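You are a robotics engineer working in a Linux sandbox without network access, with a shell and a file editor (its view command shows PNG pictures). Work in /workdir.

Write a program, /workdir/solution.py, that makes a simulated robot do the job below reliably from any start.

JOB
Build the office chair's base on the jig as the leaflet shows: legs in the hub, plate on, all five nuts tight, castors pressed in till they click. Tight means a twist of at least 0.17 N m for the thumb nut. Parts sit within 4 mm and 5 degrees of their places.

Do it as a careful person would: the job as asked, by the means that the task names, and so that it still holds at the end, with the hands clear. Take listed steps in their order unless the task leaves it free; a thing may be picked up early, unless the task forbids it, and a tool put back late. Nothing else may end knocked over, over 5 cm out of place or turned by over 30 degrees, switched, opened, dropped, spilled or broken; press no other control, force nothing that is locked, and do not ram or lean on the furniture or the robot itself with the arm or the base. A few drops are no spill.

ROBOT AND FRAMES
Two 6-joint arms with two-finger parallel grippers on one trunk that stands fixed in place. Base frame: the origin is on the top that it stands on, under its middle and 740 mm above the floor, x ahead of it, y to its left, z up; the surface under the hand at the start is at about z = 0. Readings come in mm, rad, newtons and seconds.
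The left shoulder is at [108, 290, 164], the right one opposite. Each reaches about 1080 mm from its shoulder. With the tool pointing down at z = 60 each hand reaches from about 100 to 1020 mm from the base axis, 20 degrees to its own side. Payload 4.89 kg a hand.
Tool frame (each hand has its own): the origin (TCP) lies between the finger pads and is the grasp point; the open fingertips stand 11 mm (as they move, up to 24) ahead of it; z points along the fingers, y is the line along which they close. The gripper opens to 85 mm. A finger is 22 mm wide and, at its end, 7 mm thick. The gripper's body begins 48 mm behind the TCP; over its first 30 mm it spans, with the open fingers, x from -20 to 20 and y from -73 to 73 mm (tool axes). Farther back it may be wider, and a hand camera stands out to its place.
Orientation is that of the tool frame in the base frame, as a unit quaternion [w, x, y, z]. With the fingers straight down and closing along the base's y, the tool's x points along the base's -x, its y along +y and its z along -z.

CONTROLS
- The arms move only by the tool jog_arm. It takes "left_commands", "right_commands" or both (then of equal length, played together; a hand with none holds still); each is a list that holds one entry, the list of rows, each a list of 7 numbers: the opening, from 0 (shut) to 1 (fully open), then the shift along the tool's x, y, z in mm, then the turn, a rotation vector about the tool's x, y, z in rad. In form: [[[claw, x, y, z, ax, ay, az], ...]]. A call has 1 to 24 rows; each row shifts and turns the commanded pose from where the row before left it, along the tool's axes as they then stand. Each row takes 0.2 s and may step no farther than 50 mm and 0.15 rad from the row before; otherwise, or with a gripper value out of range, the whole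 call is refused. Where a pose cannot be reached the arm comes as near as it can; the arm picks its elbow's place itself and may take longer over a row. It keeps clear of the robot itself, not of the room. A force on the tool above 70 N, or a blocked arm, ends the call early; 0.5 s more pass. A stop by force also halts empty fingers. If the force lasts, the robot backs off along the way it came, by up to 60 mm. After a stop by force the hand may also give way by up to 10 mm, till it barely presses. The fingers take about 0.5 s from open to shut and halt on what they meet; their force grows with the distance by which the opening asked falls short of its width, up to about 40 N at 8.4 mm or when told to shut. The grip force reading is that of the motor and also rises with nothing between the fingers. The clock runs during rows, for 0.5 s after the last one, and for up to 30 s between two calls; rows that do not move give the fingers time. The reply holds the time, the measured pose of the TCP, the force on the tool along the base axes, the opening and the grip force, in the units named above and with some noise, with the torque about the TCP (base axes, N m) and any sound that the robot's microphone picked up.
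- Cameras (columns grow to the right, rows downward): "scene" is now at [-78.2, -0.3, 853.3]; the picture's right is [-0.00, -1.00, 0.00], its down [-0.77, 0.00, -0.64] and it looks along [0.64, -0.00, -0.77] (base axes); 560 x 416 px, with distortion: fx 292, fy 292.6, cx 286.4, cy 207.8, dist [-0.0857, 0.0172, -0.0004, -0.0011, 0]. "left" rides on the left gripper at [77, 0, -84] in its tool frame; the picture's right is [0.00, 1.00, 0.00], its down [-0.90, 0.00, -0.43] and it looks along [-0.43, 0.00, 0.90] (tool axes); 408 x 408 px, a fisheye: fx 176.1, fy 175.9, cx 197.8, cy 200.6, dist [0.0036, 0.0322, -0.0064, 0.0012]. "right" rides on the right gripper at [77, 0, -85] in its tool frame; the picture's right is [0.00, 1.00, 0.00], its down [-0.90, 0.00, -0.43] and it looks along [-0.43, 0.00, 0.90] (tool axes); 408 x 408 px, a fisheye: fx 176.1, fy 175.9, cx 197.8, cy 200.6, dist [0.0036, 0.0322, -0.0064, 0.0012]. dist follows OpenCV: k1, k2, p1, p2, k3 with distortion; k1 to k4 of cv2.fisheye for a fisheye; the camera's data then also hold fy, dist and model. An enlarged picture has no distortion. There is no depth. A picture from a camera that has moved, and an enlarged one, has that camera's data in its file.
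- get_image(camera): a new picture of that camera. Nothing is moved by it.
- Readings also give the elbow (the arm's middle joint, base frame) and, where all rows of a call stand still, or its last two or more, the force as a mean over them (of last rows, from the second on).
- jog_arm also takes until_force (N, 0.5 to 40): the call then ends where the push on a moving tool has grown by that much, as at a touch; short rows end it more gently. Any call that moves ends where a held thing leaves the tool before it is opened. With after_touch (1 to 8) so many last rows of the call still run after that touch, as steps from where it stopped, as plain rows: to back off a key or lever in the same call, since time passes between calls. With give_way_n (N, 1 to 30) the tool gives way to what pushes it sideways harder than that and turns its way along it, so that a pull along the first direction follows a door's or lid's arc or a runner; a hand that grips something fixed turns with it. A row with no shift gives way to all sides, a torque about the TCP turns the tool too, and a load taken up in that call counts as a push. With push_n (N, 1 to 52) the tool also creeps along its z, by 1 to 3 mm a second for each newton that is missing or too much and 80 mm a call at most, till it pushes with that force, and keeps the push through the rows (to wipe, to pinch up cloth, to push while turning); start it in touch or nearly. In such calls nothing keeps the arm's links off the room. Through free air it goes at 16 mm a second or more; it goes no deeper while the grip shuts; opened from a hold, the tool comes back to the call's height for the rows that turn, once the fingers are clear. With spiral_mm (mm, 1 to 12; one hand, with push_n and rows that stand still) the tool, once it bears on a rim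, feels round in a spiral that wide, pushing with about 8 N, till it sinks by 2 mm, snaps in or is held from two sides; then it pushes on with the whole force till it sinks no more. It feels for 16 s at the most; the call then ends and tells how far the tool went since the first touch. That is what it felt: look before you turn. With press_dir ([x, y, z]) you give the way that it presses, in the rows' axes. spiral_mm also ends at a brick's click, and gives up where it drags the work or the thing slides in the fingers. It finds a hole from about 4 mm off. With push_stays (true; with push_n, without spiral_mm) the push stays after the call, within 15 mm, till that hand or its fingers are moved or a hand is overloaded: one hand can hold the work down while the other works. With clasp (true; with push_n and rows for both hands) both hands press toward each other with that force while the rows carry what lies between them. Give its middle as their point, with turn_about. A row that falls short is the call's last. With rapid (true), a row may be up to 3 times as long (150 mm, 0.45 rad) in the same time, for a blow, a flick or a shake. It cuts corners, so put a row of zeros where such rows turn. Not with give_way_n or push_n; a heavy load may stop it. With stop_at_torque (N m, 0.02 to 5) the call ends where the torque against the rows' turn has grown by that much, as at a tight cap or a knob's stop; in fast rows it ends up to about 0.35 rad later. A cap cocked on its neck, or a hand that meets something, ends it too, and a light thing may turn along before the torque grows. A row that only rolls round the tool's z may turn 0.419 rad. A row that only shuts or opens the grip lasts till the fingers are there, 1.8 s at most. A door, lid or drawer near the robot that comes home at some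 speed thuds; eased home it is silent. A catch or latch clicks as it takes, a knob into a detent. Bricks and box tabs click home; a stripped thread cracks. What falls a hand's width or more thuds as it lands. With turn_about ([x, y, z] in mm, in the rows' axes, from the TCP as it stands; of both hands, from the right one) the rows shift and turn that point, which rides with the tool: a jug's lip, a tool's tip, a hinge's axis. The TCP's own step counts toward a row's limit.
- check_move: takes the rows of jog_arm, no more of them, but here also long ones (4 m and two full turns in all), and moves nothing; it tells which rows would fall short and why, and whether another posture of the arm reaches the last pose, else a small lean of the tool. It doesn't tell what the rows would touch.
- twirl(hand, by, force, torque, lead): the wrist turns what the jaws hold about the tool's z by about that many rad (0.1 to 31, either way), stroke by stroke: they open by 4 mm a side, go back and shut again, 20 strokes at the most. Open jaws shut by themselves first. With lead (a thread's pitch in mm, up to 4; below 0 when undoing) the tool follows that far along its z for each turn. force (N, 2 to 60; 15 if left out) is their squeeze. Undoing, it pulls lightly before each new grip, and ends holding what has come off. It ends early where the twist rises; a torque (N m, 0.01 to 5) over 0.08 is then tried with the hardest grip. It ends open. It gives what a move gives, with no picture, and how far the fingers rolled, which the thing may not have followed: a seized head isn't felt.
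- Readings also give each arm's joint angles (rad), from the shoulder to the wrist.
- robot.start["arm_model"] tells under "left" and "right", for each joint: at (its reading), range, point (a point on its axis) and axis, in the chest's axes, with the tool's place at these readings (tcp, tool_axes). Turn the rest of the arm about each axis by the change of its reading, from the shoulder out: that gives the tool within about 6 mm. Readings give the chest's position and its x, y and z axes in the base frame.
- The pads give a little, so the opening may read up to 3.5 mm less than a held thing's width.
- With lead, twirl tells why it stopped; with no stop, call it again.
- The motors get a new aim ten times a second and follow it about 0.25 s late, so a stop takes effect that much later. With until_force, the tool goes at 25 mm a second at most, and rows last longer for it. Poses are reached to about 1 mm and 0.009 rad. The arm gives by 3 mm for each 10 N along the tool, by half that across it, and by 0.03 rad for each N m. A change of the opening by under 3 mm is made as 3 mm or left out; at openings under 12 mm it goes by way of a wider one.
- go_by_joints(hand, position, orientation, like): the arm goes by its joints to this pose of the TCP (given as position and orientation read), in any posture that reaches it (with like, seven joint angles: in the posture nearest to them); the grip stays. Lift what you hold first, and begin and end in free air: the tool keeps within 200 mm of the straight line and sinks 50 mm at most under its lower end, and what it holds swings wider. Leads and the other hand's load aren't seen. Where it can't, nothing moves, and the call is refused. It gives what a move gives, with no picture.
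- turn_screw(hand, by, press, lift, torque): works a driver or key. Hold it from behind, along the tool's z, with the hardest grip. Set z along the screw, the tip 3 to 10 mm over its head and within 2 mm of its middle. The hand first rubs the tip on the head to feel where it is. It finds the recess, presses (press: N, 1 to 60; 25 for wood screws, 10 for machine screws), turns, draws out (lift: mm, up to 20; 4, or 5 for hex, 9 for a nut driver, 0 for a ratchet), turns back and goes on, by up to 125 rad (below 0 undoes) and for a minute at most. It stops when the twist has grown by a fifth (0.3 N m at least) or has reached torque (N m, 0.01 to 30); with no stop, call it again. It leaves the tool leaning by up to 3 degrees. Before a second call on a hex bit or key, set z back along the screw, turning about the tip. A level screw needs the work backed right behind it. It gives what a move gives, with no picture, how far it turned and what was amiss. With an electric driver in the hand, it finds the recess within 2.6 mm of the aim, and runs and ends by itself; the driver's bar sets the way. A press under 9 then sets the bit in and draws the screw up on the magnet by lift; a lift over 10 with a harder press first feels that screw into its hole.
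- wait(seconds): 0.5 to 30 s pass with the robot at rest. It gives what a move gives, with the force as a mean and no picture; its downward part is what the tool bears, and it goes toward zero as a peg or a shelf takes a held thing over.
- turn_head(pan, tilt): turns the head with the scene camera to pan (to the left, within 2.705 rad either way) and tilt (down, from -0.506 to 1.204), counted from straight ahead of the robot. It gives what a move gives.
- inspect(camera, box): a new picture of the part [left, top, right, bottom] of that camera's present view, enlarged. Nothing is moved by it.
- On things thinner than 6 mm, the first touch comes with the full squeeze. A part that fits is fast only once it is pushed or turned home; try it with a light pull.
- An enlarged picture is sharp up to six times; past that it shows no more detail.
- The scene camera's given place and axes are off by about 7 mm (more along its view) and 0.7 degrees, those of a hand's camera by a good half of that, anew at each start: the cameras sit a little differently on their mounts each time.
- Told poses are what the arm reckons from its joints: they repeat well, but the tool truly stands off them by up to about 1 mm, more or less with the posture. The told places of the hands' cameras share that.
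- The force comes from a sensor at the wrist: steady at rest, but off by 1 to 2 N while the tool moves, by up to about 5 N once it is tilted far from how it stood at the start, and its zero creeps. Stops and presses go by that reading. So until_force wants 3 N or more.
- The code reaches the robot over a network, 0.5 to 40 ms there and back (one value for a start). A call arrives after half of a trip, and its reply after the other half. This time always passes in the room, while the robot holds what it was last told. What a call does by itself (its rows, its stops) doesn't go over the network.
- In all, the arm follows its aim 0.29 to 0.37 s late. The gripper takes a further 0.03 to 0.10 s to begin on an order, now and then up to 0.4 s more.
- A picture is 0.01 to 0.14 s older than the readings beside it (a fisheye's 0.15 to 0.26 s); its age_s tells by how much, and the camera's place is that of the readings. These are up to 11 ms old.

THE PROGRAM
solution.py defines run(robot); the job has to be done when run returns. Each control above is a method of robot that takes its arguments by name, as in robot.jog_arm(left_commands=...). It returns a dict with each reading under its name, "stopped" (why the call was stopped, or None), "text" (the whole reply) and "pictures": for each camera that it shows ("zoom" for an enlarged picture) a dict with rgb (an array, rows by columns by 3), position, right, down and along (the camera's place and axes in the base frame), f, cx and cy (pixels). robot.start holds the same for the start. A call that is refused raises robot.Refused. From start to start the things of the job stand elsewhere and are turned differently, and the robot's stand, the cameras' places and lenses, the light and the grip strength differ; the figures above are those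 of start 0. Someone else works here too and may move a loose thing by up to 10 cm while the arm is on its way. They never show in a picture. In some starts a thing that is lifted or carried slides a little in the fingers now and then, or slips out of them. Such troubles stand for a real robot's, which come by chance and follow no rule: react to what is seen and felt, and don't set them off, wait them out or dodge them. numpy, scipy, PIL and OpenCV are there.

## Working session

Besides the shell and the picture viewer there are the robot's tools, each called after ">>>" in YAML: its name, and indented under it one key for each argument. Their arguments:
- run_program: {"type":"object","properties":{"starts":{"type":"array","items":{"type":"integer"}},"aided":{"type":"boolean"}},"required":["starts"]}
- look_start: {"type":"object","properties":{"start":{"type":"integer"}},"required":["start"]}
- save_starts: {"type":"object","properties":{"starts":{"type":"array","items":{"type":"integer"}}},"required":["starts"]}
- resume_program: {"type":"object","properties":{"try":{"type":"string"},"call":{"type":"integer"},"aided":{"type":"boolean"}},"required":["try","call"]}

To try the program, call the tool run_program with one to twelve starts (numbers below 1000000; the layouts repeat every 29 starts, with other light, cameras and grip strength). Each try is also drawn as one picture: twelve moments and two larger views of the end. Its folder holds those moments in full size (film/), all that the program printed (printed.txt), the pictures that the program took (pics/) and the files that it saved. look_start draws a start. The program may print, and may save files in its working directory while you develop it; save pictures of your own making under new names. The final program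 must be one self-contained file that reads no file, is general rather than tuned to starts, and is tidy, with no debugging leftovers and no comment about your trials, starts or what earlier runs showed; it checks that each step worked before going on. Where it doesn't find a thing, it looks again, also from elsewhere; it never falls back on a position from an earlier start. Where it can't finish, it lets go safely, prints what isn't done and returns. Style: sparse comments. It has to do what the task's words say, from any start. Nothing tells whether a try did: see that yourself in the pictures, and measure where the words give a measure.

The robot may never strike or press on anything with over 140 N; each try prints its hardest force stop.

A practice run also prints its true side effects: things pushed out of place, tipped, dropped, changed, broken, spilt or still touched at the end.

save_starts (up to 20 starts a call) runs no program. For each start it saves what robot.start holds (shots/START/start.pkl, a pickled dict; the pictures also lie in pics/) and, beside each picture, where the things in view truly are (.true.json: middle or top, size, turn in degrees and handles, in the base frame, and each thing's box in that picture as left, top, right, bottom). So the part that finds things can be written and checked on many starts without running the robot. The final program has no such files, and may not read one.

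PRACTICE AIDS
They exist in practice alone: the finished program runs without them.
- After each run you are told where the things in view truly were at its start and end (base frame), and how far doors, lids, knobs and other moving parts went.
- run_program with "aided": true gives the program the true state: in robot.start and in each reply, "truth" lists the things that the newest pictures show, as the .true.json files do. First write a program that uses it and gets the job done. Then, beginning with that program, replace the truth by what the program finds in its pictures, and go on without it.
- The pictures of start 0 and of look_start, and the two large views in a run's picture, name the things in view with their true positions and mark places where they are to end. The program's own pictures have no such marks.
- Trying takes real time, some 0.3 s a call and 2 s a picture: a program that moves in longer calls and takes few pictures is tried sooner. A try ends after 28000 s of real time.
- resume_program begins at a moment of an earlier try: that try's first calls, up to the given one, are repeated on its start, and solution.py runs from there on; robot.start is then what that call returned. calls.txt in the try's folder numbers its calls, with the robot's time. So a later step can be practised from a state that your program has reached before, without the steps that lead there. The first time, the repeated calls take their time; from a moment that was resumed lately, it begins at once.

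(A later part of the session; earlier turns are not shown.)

>>> run_program:
  starts: [2,3,6,7,9,10,11,12,13,14,15,16]
  aided: true

```text
start 2: the program ran to its end; ended at 2096 s after 679 calls; force stops 0; side effects: none; picture: runs/029_start2/film.png
truly, at the start (base frame, mm): base leg middle [740.0, -356.0, 17.0], turned 90.0 degrees; base leg middle [660.0, -356.0, 17.0], turned 90.0 degrees; base leg middle [580.0, -356.0, 17.0], turned 90.0 degrees; base leg middle [500.0, -356.0, 17.0], turned 90.0 degrees; base leg middle [420.0, -356.0, 17.0], turned 90.0 degrees; clamp plate middle [752.0, 520.0, 9.0], turned -90.0 degrees; twin-wheel castor middle [829.0, 226.0, 24.0], turned 91.0 degrees; thumb nut middle [358.0, 335.0, 11.0], turned 17.0 degrees; twin-wheel castor middle [455.0, 252.0, 24.0], turned -99.0 degrees; thumb nut middle [604.0, 460.0, 11.0], turned -121.0 degrees; twin-wheel castor middle [589.0, 282.0, 24.0], turned -135.0 degrees; thumb nut middle [591.0, 538.0, 11.0], turned 74.0 degrees; twin-wheel castor middle [591.0, 634.0, 24.0], turned 2.0 degrees; thumb nut middle [365.0, 260.0, 11.0], turned -81.0 degrees; twin-wheel castor middle [461.0, 495.0, 24.0], turned -125.0 degrees; thumb nut middle [417.0, 313.0, 11.0], turned -89.0 degrees
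truly, at the end (base frame, mm): base leg middle [489.0, -45.0, 51.0], turned -144.0 degrees; base leg middle [663.0, 192.0, 51.0], turned 72.0 degrees; base leg middle [491.0, 136.0, 51.0], turned 144.0 degrees; base leg middle [769.0, 45.0, 51.0], turned 0.0 degrees; base leg middle [663.0, -103.0, 51.0], turned -72.0 degrees; clamp plate middle [614.0, 45.0, 71.0], turned -126.0 degrees; twin-wheel castor middle [699.0, 304.0, 102.0], turned 72.0 degrees; thumb nut middle [661.0, 11.0, 76.0], turned 102.0 degrees; twin-wheel castor middle [393.0, -114.0, 102.0], turned -144.0 degrees; thumb nut middle [661.0, 78.0, 76.0], turned -7.0 degrees; twin-wheel castor middle [700.0, -215.0, 102.0], turned -72.0 degrees; thumb nut middle [558.0, 45.0, 76.0], turned 134.0 degrees; twin-wheel castor middle [887.0, 45.0, 102.0], turned 0.0 degrees; thumb nut middle [597.0, -9.0, 75.0], turned 81.0 degrees; twin-wheel castor middle [703.0, -558.0, 18.0], turned -2.0 degrees; thumb nut middle [597.0, 99.0, 76.0], turned -126.0 degrees
thumb nut 1: the thumb nut is no longer where it was
castor 2: the right arm was stopped: stopped in row 10 (right hand): the held thing left the tool; the commanded pose is now the measured one
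castor 2: the left hand has lost its load
castor 4: the left hand has lost its load
castor 5: there is no way to take a castor to its seat
castor 5: there is no way to take a castor to its seat
castor 5: there is no way to take a castor to its seat
castor 5: there is no way to take a castor to its seat
castor 5: there is no way to take a castor to its seat
castor 5: there is no way to take a castor to its seat
castor 5: there is no way to take a castor to its seat
castor 5: there is no way to take a castor to its seat
castor 5: there is no way to take a castor to its seat
castor 5: there is no way to take a castor to its seat
castor 5: there is no way to take a castor to its seat
castor 5: there is no way to take a castor to its seat
Not done: castor 5

start 3: the program ran to its end; ended at 2156 s after 668 calls; force stops 0; side effects: none; picture: runs/029_start3/film.png
truly, at the start (base frame, mm): base leg middle [790.0, -356.0, 17.0], turned 90.0 degrees; base leg middle [710.0, -356.0, 17.0], turned 90.0 degrees; base leg middle [630.0, -356.0, 17.0], turned 90.0 degrees; base leg middle [550.0, -356.0, 17.0], turned 90.0 degrees; base leg middle [470.0, -356.0, 17.0], turned 90.0 degrees; clamp plate middle [795.0, 551.0, 9.0], turned 67.0 degrees; twin-wheel castor middle [558.0, 283.0, 24.0], turned 108.0 degrees; thumb nut middle [353.0, 467.0, 11.0], turned -148.0 degrees; twin-wheel castor middle [472.0, 461.0, 24.0], turned 115.0 degrees; thumb nut middle [361.0, 327.0, 11.0], turned -77.0 degrees; twin-wheel castor middle [676.0, 319.0, 24.0], turned 0.0 degrees; thumb nut middle [600.0, 631.0, 11.0], turned -106.0 degrees; twin-wheel castor middle [591.0, 520.0, 24.0], turned -86.0 degrees; thumb nut middle [930.0, 224.0, 11.0], turned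 -148.0 degrees; twin-wheel castor middle [558.0, 420.0, 24.0], turned -133.0 degrees; thumb nut middle [440.0, 572.0, 11.0], turned -11.0 degrees
truly, at the end (base frame, mm): base leg middle [819.0, 45.0, 51.0], turned 0.0 degrees; base leg middle [712.0, -102.0, 51.0], turned -72.0 degrees; base leg middle [540.0, -45.0, 51.0], turned -144.0 degrees; base leg middle [541.0, 135.0, 51.0], turned 144.0 degrees; base leg middle [712.0, 192.0, 51.0], turned 72.0 degrees; clamp plate middle [664.0, 44.0, 71.0], turned -54.0 degrees; twin-wheel castor middle [748.0, -214.0, 102.0], turned -72.0 degrees; thumb nut middle [647.0, 99.0, 76.0], turned -151.0 degrees; twin-wheel castor middle [748.0, 305.0, 102.0], turned 71.0 degrees; thumb nut middle [711.0, 11.0, 76.0], turned 81.0 degrees; twin-wheel castor middle [445.0, -115.0, 102.0], turned -144.0 degrees; thumb nut middle [608.0, 45.0, 76.0], turned 39.0 degrees; twin-wheel castor middle [937.0, 44.0, 102.0], turned 0.0 degrees; thumb nut middle [647.0, -9.0, 75.0], turned 130.0 degrees; twin-wheel castor middle [445.0, 205.0, 102.0], turned 144.0 degrees; thumb nut middle [711.0, 78.0, 76.0], turned 176.0 degrees
leg 1: the right arm was stopped: stopped in row 9 (right hand): the held thing left the tool; the commanded pose is now the measured one
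leg 4: the right hand has lost its load
leg 5: there is no way to take a leg to its seat
thumb nut 1: the thumb nut is no longer where it was
castor 3: the castor has slid too far in the fingers
The base is built.

start 6: the program ran to its end; ended at 2157 s after 703 calls; force stops 0; side effects: none; picture: runs/029_start6/film.png
truly, at the start (base frame, mm): base leg middle [890.0, -406.0, 17.0], turned 90.0 degrees; base leg middle [810.0, -406.0, 17.0], turned 90.0 degrees; base leg middle [730.0, -406.0, 17.0], turned 90.0 degrees; base leg middle [650.0, -406.0, 17.0], turned 90.0 degrees; base leg middle [570.0, -406.0, 17.0], turned 90.0 degrees; clamp plate middle [929.0, 548.0, 9.0], turned 165.0 degrees; twin-wheel castor middle [999.0, 286.0, 24.0], turned -80.0 degrees; thumb nut middle [762.0, 535.0, 11.0], turned -161.0 degrees; twin-wheel castor middle [888.0, 247.0, 24.0], turned 56.0 degrees; thumb nut middle [711.0, 502.0, 11.0], turned 157.0 degrees; twin-wheel castor middle [570.0, 213.0, 24.0], turned 167.0 degrees; thumb nut middle [428.0, 279.0, 11.0], turned 47.0 degrees; twin-wheel castor middle [685.0, 423.0, 24.0], turned 11.0 degrees; thumb nut middle [559.0, 391.0, 11.0], turned 119.0 degrees; twin-wheel castor middle [456.0, 396.0, 24.0], turned 136.0 degrees; thumb nut middle [716.0, 259.0, 11.0], turned 147.0 degrees
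truly, at the end (base frame, mm): base leg middle [641.0, 87.0, 51.0], turned 143.0 degrees; base leg middle [919.0, -6.0, 51.0], turned 0.0 degrees; base leg middle [814.0, -151.0, 51.0], turned -72.0 degrees; base leg middle [641.0, -96.0, 51.0], turned -144.0 degrees; base leg middle [812.0, 141.0, 51.0], turned 72.0 degrees; clamp plate middle [765.0, -5.0, 71.0], turned 162.0 degrees; twin-wheel castor middle [546.0, 157.0, 102.0], turned 144.0 degrees; thumb nut middle [747.0, -59.0, 76.0], turned -20.0 degrees; twin-wheel castor middle [1037.0, -7.0, 102.0], turned -1.0 degrees; thumb nut middle [747.0, 49.0, 76.0], turned 104.0 degrees; twin-wheel castor middle [849.0, 254.0, 102.0], turned 72.0 degrees; thumb nut middle [811.0, 29.0, 76.0], turned 100.0 degrees; twin-wheel castor middle [546.0, -166.0, 102.0], turned -144.0 degrees; thumb nut middle [811.0, -39.0, 76.0], turned 122.0 degrees; twin-wheel castor middle [851.0, -263.0, 102.0], turned -72.0 degrees; thumb nut middle [708.0, -5.0, 76.0], turned 151.0 degrees
leg 1: the right hand has lost its load
leg 5: there is no way to take a leg to its seat
The base is built.

start 7: the program ran to its end; ended at 2699 s after 904 calls; force stops 0; side effects: cb castor4 on the floor; picture: runs/029_start7/film.png
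truly, at the start (base frame, mm): base leg middle [890.0, -406.0, 17.0], turned 90.0 degrees; base leg middle [810.0, -406.0, 17.0], turned 90.0 degrees; base leg middle [730.0, -406.0, 17.0], turned 90.0 degrees; base leg middle [650.0, -406.0, 17.0], turned 90.0 degrees; base leg middle [570.0, -406.0, 17.0], turned 90.0 degrees; clamp plate middle [950.0, 518.0, 9.0], turned 160.0 degrees; twin-wheel castor middle [933.0, 180.0, 24.0], turned 60.0 degrees; thumb nut middle [616.0, 438.0, 11.0], turned 172.0 degrees; twin-wheel castor middle [953.0, 283.0, 24.0], turned -155.0 degrees; thumb nut middle [438.0, 293.0, 11.0], turned -120.0 degrees; twin-wheel castor middle [641.0, 208.0, 24.0], turned -164.0 degrees; thumb nut middle [979.0, 379.0, 11.0], turned 106.0 degrees; twin-wheel castor middle [710.0, 463.0, 24.0], turned -148.0 degrees; thumb nut middle [494.0, 471.0, 11.0], turned 153.0 degrees; twin-wheel castor middle [724.0, 583.0, 24.0], turned 126.0 degrees; thumb nut middle [715.0, 258.0, 11.0], turned 135.0 degrees
truly, at the end (base frame, mm): base leg middle [920.0, -6.0, 51.0], turned 0.0 degrees; base leg middle [813.0, -151.0, 51.0], turned -72.0 degrees; base leg middle [641.0, -97.0, 51.0], turned -143.0 degrees; base leg middle [640.0, 86.0, 51.0], turned 144.0 degrees; base leg middle [814.0, 141.0, 51.0], turned 71.0 degrees; clamp plate middle [765.0, -4.0, 71.0], turned 162.0 degrees; twin-wheel castor middle [546.0, -167.0, 102.0], turned -144.0 degrees; thumb nut middle [811.0, -39.0, 76.0], turned 110.0 degrees; twin-wheel castor middle [1038.0, -6.0, 102.0], turned 0.0 degrees; thumb nut middle [747.0, 49.0, 76.0], turned -168.0 degrees; twin-wheel castor middle [851.0, -263.0, 102.0], turned -72.0 degrees; thumb nut middle [747.0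, -59.0, 75.0], turned 61.0 degrees; twin-wheel castor middle [852.0, 253.0, 102.0], turned 72.0 degrees; thumb nut middle [708.0, -5.0, 75.0], turned -75.0 degrees; thumb nut middle [811.0, 28.0, 76.0], turned -143.0 degrees; leaflet middle [422.0, -1.0, 133.0], turned 86.0 degrees
castor 1: the castor is caught
castor 3: the left arm was stopped: stopped in row 14 (left hand): the held thing left the tool; the commanded pose is now the measured one
castor 4: the castor has slid too far in the fingers
castor 5: there is no way to take a castor to its seat
castor 5: the castor is caught
castor 5: the castor is caught
castor 5: the castor is caught
castor 5: the castor is caught
castor 5: the castor is caught
castor 5: the castor is caught
castor 5: the castor is no longer where it was
castor 5: the castor is caught
castor 5: the castor is caught
castor 5: the castor is caught
castor 5: the castor is caught
Not done: castor 5

start 9: the program ran to its end; ended at 613 s after 253 calls; force stops 0; side effects: none; picture: runs/029_start9/film.png
truly, at the start (base frame, mm): base leg middle [840.0, -356.0, 17.0], turned 90.0 degrees; base leg middle [760.0, -356.0, 17.0], turned 90.0 degrees; base leg middle [680.0, -356.0, 17.0], turned 90.0 degrees; base leg middle [600.0, -356.0, 17.0], turned 90.0 degrees; base leg middle [520.0, -356.0, 17.0], turned 90.0 degrees; clamp plate middle [805.0, 553.0, 9.0], turned -43.0 degrees; twin-wheel castor middle [776.0, 327.0, 24.0], turned 118.0 degrees; thumb nut middle [477.0, 268.0, 11.0], turned -68.0 degrees; twin-wheel castor middle [533.0, 436.0, 24.0], turned 54.0 degrees; thumb nut middle [631.0, 498.0, 11.0], turned 28.0 degrees; twin-wheel castor middle [850.0, 317.0, 24.0], turned 123.0 degrees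; thumb nut middle [649.0, 566.0, 11.0], turned 26.0 degrees; twin-wheel castor middle [409.0, 523.0, 24.0], turned -141.0 degrees; thumb nut middle [437.0, 335.0, 11.0], turned -139.0 degrees; twin-wheel castor middle [628.0, 285.0, 24.0], turned 52.0 degrees; thumb nut middle [717.0, 327.0, 11.0], turned -147.0 degrees
truly, at the end (base frame, mm): base leg middle [590.0, -45.0, 51.0], turned -144.0 degrees; base leg middle [590.0, 135.0, 51.0], turned 144.0 degrees; base leg middle [680.0, -356.0, 17.0], turned 90.0 degrees; base leg middle [869.0, 45.0, 51.0], turned 0.0 degrees; base leg middle [763.0, 192.0, 51.0], turned 72.0 degrees; clamp plate middle [805.0, 553.0, 9.0], turned -43.0 degrees; twin-wheel castor middle [920.0, 458.0, 24.0], turned 61.0 degrees; thumb nut middle [477.0, 268.0, 11.0], turned -68.0 degrees; twin-wheel castor middle [533.0, 436.0, 24.0], turned 54.0 degrees; thumb nut middle [631.0, 498.0, 11.0], turned 28.0 degrees; twin-wheel castor middle [919.0, 283.0, 24.0], turned 0.0 degrees; thumb nut middle [649.0, 566.0, 11.0], turned 26.0 degrees; twin-wheel castor middle [409.0, 523.0, 24.0], turned -141.0 degrees; thumb nut middle [437.0, 335.0, 11.0], turned -139.0 degrees; twin-wheel castor middle [628.0, 285.0, 24.0], turned 52.0 degrees; thumb nut middle [717.0, 327.0, 11.0], turned -147.0 degrees
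leg 5: there is no way to take a leg to its seat
leg 5: there is no way to take a leg to its seat
leg 5: there is no way to take a leg to its seat
leg 5: there is no way to take a leg to its seat
leg 5: there is no way to take a leg to its seat
leg 5: there is no way to take a leg to its seat
leg 5: there is no way to take a leg to its seat
leg 5: there is no way to take a leg to its seat
leg 5: there is no way to take a leg to its seat
leg 5: there is no way to take a leg to its seat
leg 5: there is no way to take a leg to its seat
leg 5: there is no way to take a leg to its seat
Not done: leg 5, clamp plate, thumb nut 1, thumb nut 2, thumb nut 3, thumb nut 4, thumb nut 5, castor 1, castor 2, castor 3, castor 4, castor 5

start 10: the program ran to its end; ended at 749 s after 297 calls; force stops 0; side effects: none; picture: runs/029_start10/film.png
truly, at the start (base frame, mm): base leg middle [790.0, -356.0, 17.0], turned 90.0 degrees; base leg middle [710.0, -356.0, 17.0], turned 90.0 degrees; base leg middle [630.0, -356.0, 17.0], turned 90.0 degrees; base leg middle [550.0, -356.0, 17.0], turned 90.0 degrees; base leg middle [470.0, -356.0, 17.0], turned 90.0 degrees; clamp plate middle [826.0, 599.0, 9.0], turned 143.0 degrees; twin-wheel castor middle [863.0, 446.0, 24.0], turned -90.0 degrees; thumb nut middle [463.0, 518.0, 11.0], turned -89.0 degrees; twin-wheel castor middle [565.0, 220.0, 27.0], turned -91.0 degrees; thumb nut middle [560.0, 594.0, 11.0], turned 162.0 degrees; twin-wheel castor middle [789.0, 224.0, 27.0], turned -157.0 degrees; thumb nut middle [580.0, 498.0, 11.0], turned 171.0 degrees; twin-wheel castor middle [565.0, 433.0, 24.0], turned -78.0 degrees; thumb nut middle [467.0, 449.0, 11.0], turned 103.0 degrees; twin-wheel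 castor middle [472.0, 311.0, 24.0], turned -147.0 degrees; thumb nut middle [774.0, 454.0, 11.0], turned -70.0 degrees
truly, at the end (base frame, mm): base leg middle [790.0, -356.0, 17.0], turned 90.0 degrees; base leg middle [710.0, -356.0, 17.0], turned 90.0 degrees; base leg middle [820.0, 44.0, 51.0], turned 0.0 degrees; base leg middle [541.0, 136.0, 51.0], turned 144.0 degrees; base leg middle [712.0, 192.0, 51.0], turned 72.0 degrees; clamp plate middle [826.0, 599.0, 9.0], turned 143.0 degrees; twin-wheel castor middle [863.0, 446.0, 24.0], turned -90.0 degrees; thumb nut middle [463.0, 518.0, 11.0], turned -89.0 degrees; twin-wheel castor middle [565.0, 220.0, 27.0], turned -91.0 degrees; thumb nut middle [560.0, 594.0, 11.0], turned 162.0 degrees; twin-wheel castor middle [870.0, 286.0, 18.0], turned 179.0 degrees; thumb nut middle [580.0, 498.0, 11.0], turned 171.0 degrees; twin-wheel castor middle [565.0, 433.0, 24.0], turned -78.0 degrees; thumb nut middle [467.0, 449.0, 11.0], turned 103.0 degrees; twin-wheel castor middle [472.0, 311.0, 24.0], turned -147.0 degrees; thumb nut middle [774.0, 454.0, 11.0], turned -70.0 degrees
leg 3: there is no way to take a leg to its seat
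leg 4: there is no way to take a leg to its seat
leg 4: there is no way to take a leg to its seat
leg 4: there is no way to take a leg to its seat
leg 4: there is no way to take a leg to its seat
leg 4: there is no way to take a leg to its seat
leg 4: there is no way to take a leg to its seat
leg 4: there is no way to take a leg to its seat
leg 4: there is no way to take a leg to its seat
leg 4: there is no way to take a leg to its seat
leg 4: there is no way to take a leg to its seat
leg 4: there is no way to take a leg to its seat
leg 4: there is no way to take a leg to its seat
Not done: leg 4, leg 5, clamp plate, thumb nut 1, thumb nut 2, thumb nut 3, thumb nut 4, thumb nut 5, castor 1, castor 2, castor 3, castor 4, castor 5

start 11: the program ran to its end; ended at 520 s after 221 calls; force stops 0; side effects: none; picture: runs/029_start11/film.png
truly, at the start (base frame, mm): base leg middle [790.0, -356.0, 17.0], turned 90.0 degrees; base leg middle [710.0, -356.0, 17.0], turned 90.0 degrees; base leg middle [630.0, -356.0, 17.0], turned 90.0 degrees; base leg middle [550.0, -356.0, 17.0], turned 90.0 degrees; base leg middle [470.0, -356.0, 17.0], turned 90.0 degrees; clamp plate middle [817.0, 573.0, 9.0], turned -168.0 degrees; twin-wheel castor middle [583.0, 315.0, 24.0], turned 30.0 degrees; thumb nut middle [380.0, 547.0, 11.0], turned -165.0 degrees; twin-wheel castor middle [658.0, 468.0, 24.0], turned -171.0 degrees; thumb nut middle [536.0, 467.0, 11.0], turned -109.0 degrees; twin-wheel castor middle [886.0, 317.0, 24.0], turned 83.0 degrees; thumb nut middle [521.0, 547.0, 11.0], turned 151.0 degrees; twin-wheel castor middle [475.0, 254.0, 24.0], turned -158.0 degrees; thumb nut middle [676.0, 319.0, 11.0], turned -122.0 degrees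; twin-wheel castor middle [475.0, 361.0, 41.0], turned 132.0 degrees; thumb nut middle [648.0, 554.0, 11.0], turned -52.0 degrees
truly, at the end (base frame, mm): base leg middle [541.0, -46.0, 51.0], turned -144.0 degrees; base leg middle [710.0, -356.0, 17.0], turned 90.0 degrees; base leg middle [820.0, 45.0, 51.0], turned 0.0 degrees; base leg middle [540.0, 135.0, 51.0], turned 144.0 degrees; base leg middle [713.0, 192.0, 51.0], turned 72.0 degrees; clamp plate middle [817.0, 573.0, 9.0], turned -168.0 degrees; twin-wheel castor middle [583.0, 315.0, 24.0], turned 30.0 degrees; thumb nut middle [380.0, 547.0, 11.0], turned -165.0 degrees; twin-wheel castor middle [658.0, 468.0, 24.0], turned -171.0 degrees; thumb nut middle [536.0, 467.0, 11.0], turned -109.0 degrees; twin-wheel castor middle [886.0, 317.0, 24.0], turned 83.0 degrees; thumb nut middle [521.0, 547.0, 11.0], turned 151.0 degrees; twin-wheel castor middle [475.0, 254.0, 24.0], turned -158.0 degrees; thumb nut middle [676.0, 319.0, 11.0], turned -122.0 degrees; twin-wheel castor middle [475.0, 361.0, 41.0], turned 132.0 degrees; thumb nut middle [648.0, 554.0, 11.0], turned -52.0 degrees
leg 5: there is no way to take a leg to its seat
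leg 5: there is no way to take a leg to its seat
leg 5: there is no way to take a leg to its seat
leg 5: there is no way to take a leg to its seat
leg 5: there is no way to take a leg to its seat
leg 5: there is no way to take a leg to its seat
leg 5: there is no way to take a leg to its seat
leg 5: there is no way to take a leg to its seat
leg 5: there is no way to take a leg to its seat
leg 5: there is no way to take a leg to its seat
leg 5: there is no way to take a leg to its seat
leg 5: there is no way to take a leg to its seat
Not done: leg 5, clamp plate, thumb nut 1, thumb nut 2, thumb nut 3, thumb nut 4, thumb nut 5, castor 1, castor 2, castor 3, castor 4, castor 5

start 12: the program ran to its end; ended at 683 s after 281 calls; force stops 0; side effects: none; picture: runs/029_start12/film.png
truly, at the start (base frame, mm): base leg middle [840.0, -506.0, 17.0], turned 90.0 degrees; base leg middle [760.0, -506.0, 17.0], turned 90.0 degrees; base leg middle [680.0, -506.0, 17.0], turned 90.0 degrees; base leg middle [600.0, -506.0, 17.0], turned 90.0 degrees; base leg middle [520.0, -506.0, 17.0], turned 90.0 degrees; clamp plate middle [840.0, 465.0, 9.0], turned -77.0 degrees; twin-wheel castor middle [556.0, 168.0, 24.0], turned 148.0 degrees; thumb nut middle [911.0, 242.0, 11.0], turned -84.0 degrees; twin-wheel castor middle [918.0, 325.0, 24.0], turned 39.0 degrees; thumb nut middle [490.0, 379.0, 11.0], turned -62.0 degrees; twin-wheel castor middle [930.0, 46.0, 24.0], turned 156.0 degrees; thumb nut middle [666.0, 298.0, 11.0], turned -60.0 degrees; twin-wheel castor middle [746.0, 160.0, 24.0], turned -54.0 degrees; thumb nut middle [429.0, 140.0, 11.0], turned -55.0 degrees; twin-wheel castor middle [376.0, 251.0, 24.0], turned 72.0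 degrees; thumb nut middle [620.0, 380.0, 11.0], turned -73.0 degrees
truly, at the end (base frame, mm): base leg middle [590.0, -15.0, 51.0], turned 144.0 degrees; base leg middle [760.0, -506.0, 17.0], turned 90.0 degrees; base leg middle [680.0, -506.0, 17.0], turned 90.0 degrees; base leg middle [869.0, -106.0, 51.0], turned 0.0 degrees; base leg middle [761.0, 42.0, 51.0], turned 73.0 degrees; clamp plate middle [840.0, 465.0, 9.0], turned -77.0 degrees; twin-wheel castor middle [556.0, 168.0, 24.0], turned 148.0 degrees; thumb nut middle [911.0, 242.0, 11.0], turned -84.0 degrees; twin-wheel castor middle [918.0, 325.0, 24.0], turned 39.0 degrees; thumb nut middle [490.0, 379.0, 11.0], turned -62.0 degrees; twin-wheel castor middle [930.0, 46.0, 24.0], turned 156.0 degrees; thumb nut middle [666.0, 298.0, 11.0], turned -60.0 degrees; twin-wheel castor middle [770.0, 334.0, 24.0], turned 1.0 degrees; thumb nut middle [429.0, 140.0, 11.0], turned -55.0 degrees; twin-wheel castor middle [376.0, 251.0, 24.0], turned 72.0 degrees; thumb nut middle [620.0, 380.0, 11.0], turned -73.0 degrees
leg 4: there is no way to take a leg to its seat
leg 4: there is no way to take a leg to its seat
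leg 4: there is no way to take a leg to its seat
leg 4: there is no way to take a leg to its seat
leg 4: there is no way to take a leg to its seat
leg 4: there is no way to take a leg to its seat
leg 4: there is no way to take a leg to its seat
leg 4: there is no way to take a leg to its seat
leg 4: there is no way to take a leg to its seat
leg 4: there is no way to take a leg to its seat
leg 4: there is no way to take a leg to its seat
leg 4: there is no way to take a leg to its seat
Not done: leg 4, leg 5, clamp plate, thumb nut 1, thumb nut 2, thumb nut 3, thumb nut 4, thumb nut 5, castor 1, castor 2, castor 3, castor 4, castor 5

start 13: the program ran to its end; ended at 2219 s after 701 calls; force stops 0; side effects: none; picture: runs/029_start13/film.png
truly, at the start (base frame, mm): base leg middle [740.0, -506.0, 17.0], turned 90.0 degrees; base leg middle [660.0, -506.0, 17.0], turned 90.0 degrees; base leg middle [580.0, -506.0, 17.0], turned 90.0 degrees; base leg middle [500.0, -506.0, 17.0], turned 90.0 degrees; base leg middle [420.0, -506.0, 17.0], turned 90.0 degrees; clamp plate middle [750.0, 401.0, 9.0], turned -171.0 degrees; twin-wheel castor middle [625.0, 164.0, 24.0], turned 67.0 degrees; thumb nut middle [847.0, 238.0, 11.0], turned 9.0 degrees; twin-wheel castor middle [759.0, 133.0, 24.0], turned 23.0 degrees; thumb nut middle [588.0, 391.0, 11.0], turned 121.0 degrees; twin-wheel castor middle [262.0, 342.0, 24.0], turned -136.0 degrees; thumb nut middle [312.0, 183.0, 11.0], turned 48.0 degrees; twin-wheel castor middle [458.0, 92.0, 24.0], turned -144.0 degrees; thumb nut middle [377.0, 166.0, 11.0], turned -57.0 degrees; twin-wheel castor middle [449.0, 404.0, 24.0], turned -4.0 degrees; thumb nut middle [449.0, 281.0, 11.0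], turned 124.0 degrees
truly, at the end (base frame, mm): base leg middle [663.0, -251.0, 51.0], turned -72.0 degrees; base leg middle [491.0, -196.0, 51.0], turned -144.0 degrees; base leg middle [769.0, -106.0, 51.0], turned -1.0 degrees; base leg middle [491.0, -14.0, 51.0], turned 144.0 degrees; base leg middle [663.0, 41.0, 51.0], turned 72.0 degrees; clamp plate middle [616.0, -105.0, 71.0], turned 162.0 degrees; twin-wheel castor middle [701.0, 153.0, 102.0], turned 72.0 degrees; thumb nut middle [558.0, -105.0, 76.0], turned -22.0 degrees; twin-wheel castor middle [396.0, 56.0, 102.0], turned 144.0 degrees; thumb nut middle [661.0, -72.0, 76.0], turned 138.0 degrees; twin-wheel castor middle [396.0, -267.0, 102.0], turned -144.0 degrees; thumb nut middle [597.0, -159.0, 76.0], turned 175.0 degrees; twin-wheel castor middle [700.0, -363.0, 102.0], turned -72.0 degrees; thumb nut middle [597.0, -51.0, 76.0], turned -140.0 degrees; twin-wheel castor middle [887.0, -107.0, 102.0], turned -1.0 degrees; thumb nut middle [661.0, -139.0, 76.0], turned -43.0 degrees
leg 3: the leaflet did not slide to where it should
leg 5: the leaflet did not slide to where it should
castor 2: the castor is caught
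castor 3: the left hand has lost its load
The base is built.

start 14: the program ran to its end; ended at 2084 s after 680 calls; force stops 0; side effects: none; picture: runs/029_start14/film.png
truly, at the start (base frame, mm): base leg middle [790.0, -356.0, 17.0], turned 90.0 degrees; base leg middle [710.0, -356.0, 17.0], turned 90.0 degrees; base leg middle [630.0, -356.0, 17.0], turned 90.0 degrees; base leg middle [550.0, -356.0, 17.0], turned 90.0 degrees; base leg middle [470.0, -356.0, 17.0], turned 90.0 degrees; clamp plate middle [786.0, 571.0, 9.0], turned -134.0 degrees; twin-wheel castor middle [595.0, 479.0, 24.0], turned 46.0 degrees; thumb nut middle [646.0, 311.0, 11.0], turned -66.0 degrees; twin-wheel castor middle [792.0, 439.0, 24.0], turned 47.0 degrees; thumb nut middle [738.0, 323.0, 11.0], turned 158.0 degrees; twin-wheel castor middle [516.0, 287.0, 24.0], turned -60.0 degrees; thumb nut middle [492.0, 516.0, 11.0], turned 84.0 degrees; twin-wheel castor middle [608.0, 590.0, 24.0], turned 10.0 degrees; thumb nut middle [395.0, 515.0, 11.0], turned 91.0 degrees; twin-wheel castor middle [337.0, 387.0, 24.0], turned 142.0 degrees; thumb nut middle [436.0, 435.0, 11.0], turned 24.0 degrees
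truly, at the end (base frame, mm): base leg middle [541.0, -46.0, 51.0], turned -144.0 degrees; base leg middle [713.0, 192.0, 51.0], turned 72.0 degrees; base leg middle [713.0, -102.0, 51.0], turned -72.0 degrees; base leg middle [540.0, 135.0, 51.0], turned 144.0 degrees; base leg middle [819.0, 45.0, 51.0], turned 0.0 degrees; clamp plate middle [665.0, 45.0, 71.0], turned 162.0 degrees; twin-wheel castor middle [937.0, 45.0, 102.0], turned 0.0 degrees; thumb nut middle [647.0, 99.0, 76.0], turned -165.0 degrees; twin-wheel castor middle [444.0, 205.0, 102.0], turned 144.0 degrees; thumb nut middle [647.0, -9.0, 76.0], turned 74.0 degrees; twin-wheel castor middle [750.0, 304.0, 102.0], turned 72.0 degrees; thumb nut middle [711.0, 79.0, 76.0], turned 70.0 degrees; twin-wheel castor middle [445.0, -116.0, 102.0], turned -144.0 degrees; thumb nut middle [608.0, 45.0, 76.0], turned 60.0 degrees; twin-wheel castor middle [750.0, -214.0, 102.0], turned -72.0 degrees; thumb nut middle [711.0, 11.0, 76.0], turned 61.0 degrees
leg 5: the right arm was stopped: stopped in row 6 (right hand): the held thing left the tool; the commanded pose is now the measured one
thumb nut 1: the thumb nut has slid too far in the fingers
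castor 4: the left arm was stopped: stopped in row 6 (left hand): the held thing left the tool; the commanded pose is now the measured one
castor 4: the left arm was stopped: stopped in row 5 (left hand): the held thing left the tool; the commanded pose is now the measured one
The base is built.

start 15: the program ran to its end; ended at 1575 s after 509 calls; force stops 0; side effects: none; picture: runs/029_start15/film.png
truly, at the start (base frame, mm): base leg middle [740.0, -406.0, 17.0], turned 90.0 degrees; base leg middle [660.0, -406.0, 17.0], turned 90.0 degrees; base leg middle [580.0, -406.0, 17.0], turned 90.0 degrees; base leg middle [500.0, -406.0, 17.0], turned 90.0 degrees; base leg middle [420.0, -406.0, 17.0], turned 90.0 degrees; clamp plate middle [753.0, 496.0, 9.0], turned 146.0 degrees; twin-wheel castor middle [801.0, 248.0, 24.0], turned -62.0 degrees; thumb nut middle [298.0, 331.0, 11.0], turned -91.0 degrees; twin-wheel castor middle [592.0, 427.0, 24.0], turned 25.0 degrees; thumb nut middle [396.0, 443.0, 11.0], turned -22.0 degrees; twin-wheel castor middle [528.0, 235.0, 24.0], turned 94.0 degrees; thumb nut middle [601.0, 248.0, 11.0], turned 76.0 degrees; twin-wheel castor middle [666.0, 267.0, 24.0], turned 118.0 degrees; thumb nut middle [478.0, 511.0, 11.0], turned -103.0 degrees; twin-wheel castor middle [416.0, 195.0, 24.0], turned -169.0 degrees; thumb nut middle [352.0, 440.0, 11.0], turned -87.0 degrees
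truly, at the end (base frame, mm): base leg middle [663.0, -152.0, 51.0], turned -72.0 degrees; base leg middle [662.0, 141.0, 51.0], turned 72.0 degrees; base leg middle [769.0, -5.0, 51.0], turned 0.0 degrees; base leg middle [490.0, -96.0, 51.0], turned -144.0 degrees; base leg middle [490.0, 85.0, 51.0], turned 144.0 degrees; clamp plate middle [615.0, -5.0, 71.0], turned 90.0 degrees; twin-wheel castor middle [801.0, 248.0, 24.0], turned -62.0 degrees; thumb nut middle [661.0, -39.0, 75.0], turned -135.0 degrees; twin-wheel castor middle [592.0, 427.0, 24.0], turned 25.0 degrees; thumb nut middle [558.0, -5.0, 76.0], turned 79.0 degrees; twin-wheel castor middle [528.0, 235.0, 24.0], turned 94.0 degrees; thumb nut middle [597.0, 49.0, 76.0], turned 43.0 degrees; twin-wheel castor middle [593.0, 533.0, 24.0], turned 0.0 degrees; thumb nut middle [661.0, 28.0, 76.0], turned 100.0 degrees; twin-wheel castor middle [416.0, 195.0, 24.0], turned -169.0 degrees; thumb nut middle [705.0, -99.0, 23.0], turned -162.0 degrees
leg 5: there is no way to take a leg to its seat
thumb nut 3: the thumb nut does not lie in its seat
thumb nut 4: the thumb nut does not lie in its seat
thumb nut 4: there is no way to take a thumb nut to its seat
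thumb nut 5: there is no way to take a thumb nut to its seat
thumb nut 5: there is no way to take a thumb nut to its seat
thumb nut 5: there is no way to take a thumb nut to its seat
thumb nut 5: there is no way to take a thumb nut to its seat
thumb nut 5: there is no way to take a thumb nut to its seat
thumb nut 5: there is no way to take a thumb nut to its seat
thumb nut 5: there is no way to take a thumb nut to its seat
thumb nut 5: there is no way to take a thumb nut to its seat
thumb nut 5: there is no way to take a thumb nut to its seat
thumb nut 5: there is no way to take a thumb nut to its seat
thumb nut 5: there is no way to take a thumb nut to its seat
thumb nut 5: there is no way to take a thumb nut to its seat
Not done: thumb nut 5, castor 1, castor 2, castor 3, castor 4, castor 5

start 16: the program ran to its end; ended at 1861 s after 570 calls; force stops 0; side effects: none; picture: runs/029_start16/film.png
truly, at the start (base frame, mm): base leg middle [790.0, -406.0, 17.0], turned 90.0 degrees; base leg middle [710.0, -406.0, 17.0], turned 90.0 degrees; base leg middle [630.0, -406.0, 17.0], turned 90.0 degrees; base leg middle [550.0, -406.0, 17.0], turned 90.0 degrees; base leg middle [470.0, -406.0, 17.0], turned 90.0 degrees; clamp plate middle [807.0, 505.0, 9.0], turned 47.0 degrees; twin-wheel castor middle [874.0, 126.0, 24.0], turned 61.0 degrees; thumb nut middle [385.0, 570.0, 11.0], turned -63.0 degrees; twin-wheel castor middle [822.0, 420.0, 25.0], turned -19.0 degrees; thumb nut middle [451.0, 411.0, 11.0], turned -5.0 degrees; twin-wheel castor middle [622.0, 422.0, 24.0], turned 88.0 degrees; thumb nut middle [650.0, 517.0, 11.0], turned -124.0 degrees; twin-wheel castor middle [592.0, 261.0, 24.0], turned -144.0 degrees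; thumb nut middle [345.0, 279.0, 11.0], turned 166.0 degrees; twin-wheel castor middle [458.0, 194.0, 24.0], turned -56.0 degrees; thumb nut middle [523.0, 465.0, 11.0], turned 66.0 degrees
truly, at the end (base frame, mm): base leg middle [541.0, -96.0, 51.0], turned -144.0 degrees; base leg middle [712.0, 142.0, 51.0], turned 73.0 degrees; base leg middle [711.0, -152.0, 51.0], turned -73.0 degrees; base leg middle [541.0, 86.0, 51.0], turned 144.0 degrees; base leg middle [819.0, -5.0, 51.0], turned 0.0 degrees; clamp plate middle [665.0, -5.0, 71.0], turned 18.0 degrees; twin-wheel castor middle [445.0, 155.0, 102.0], turned 144.0 degrees; thumb nut middle [647.0, 49.0, 76.0], turned 96.0 degrees; twin-wheel castor middle [747.0, -265.0, 102.0], turned -70.0 degrees; thumb nut middle [711.0, -39.0, 76.0], turned -141.0 degrees; twin-wheel castor middle [747.0, 255.0, 102.0], turned 72.0 degrees; thumb nut middle [608.0, -5.0, 76.0], turned -81.0 degrees; twin-wheel castor middle [446.0, -166.0, 102.0], turned -144.0 degrees; thumb nut middle [647.0, -59.0, 76.0], turned -21.0 degrees; twin-wheel castor middle [937.0, -5.0, 102.0], turned 0.0 degrees; thumb nut middle [711.0, 29.0, 76.0], turned 36.0 degrees
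castor 5: the castor is no longer where it was
The base is built.
```

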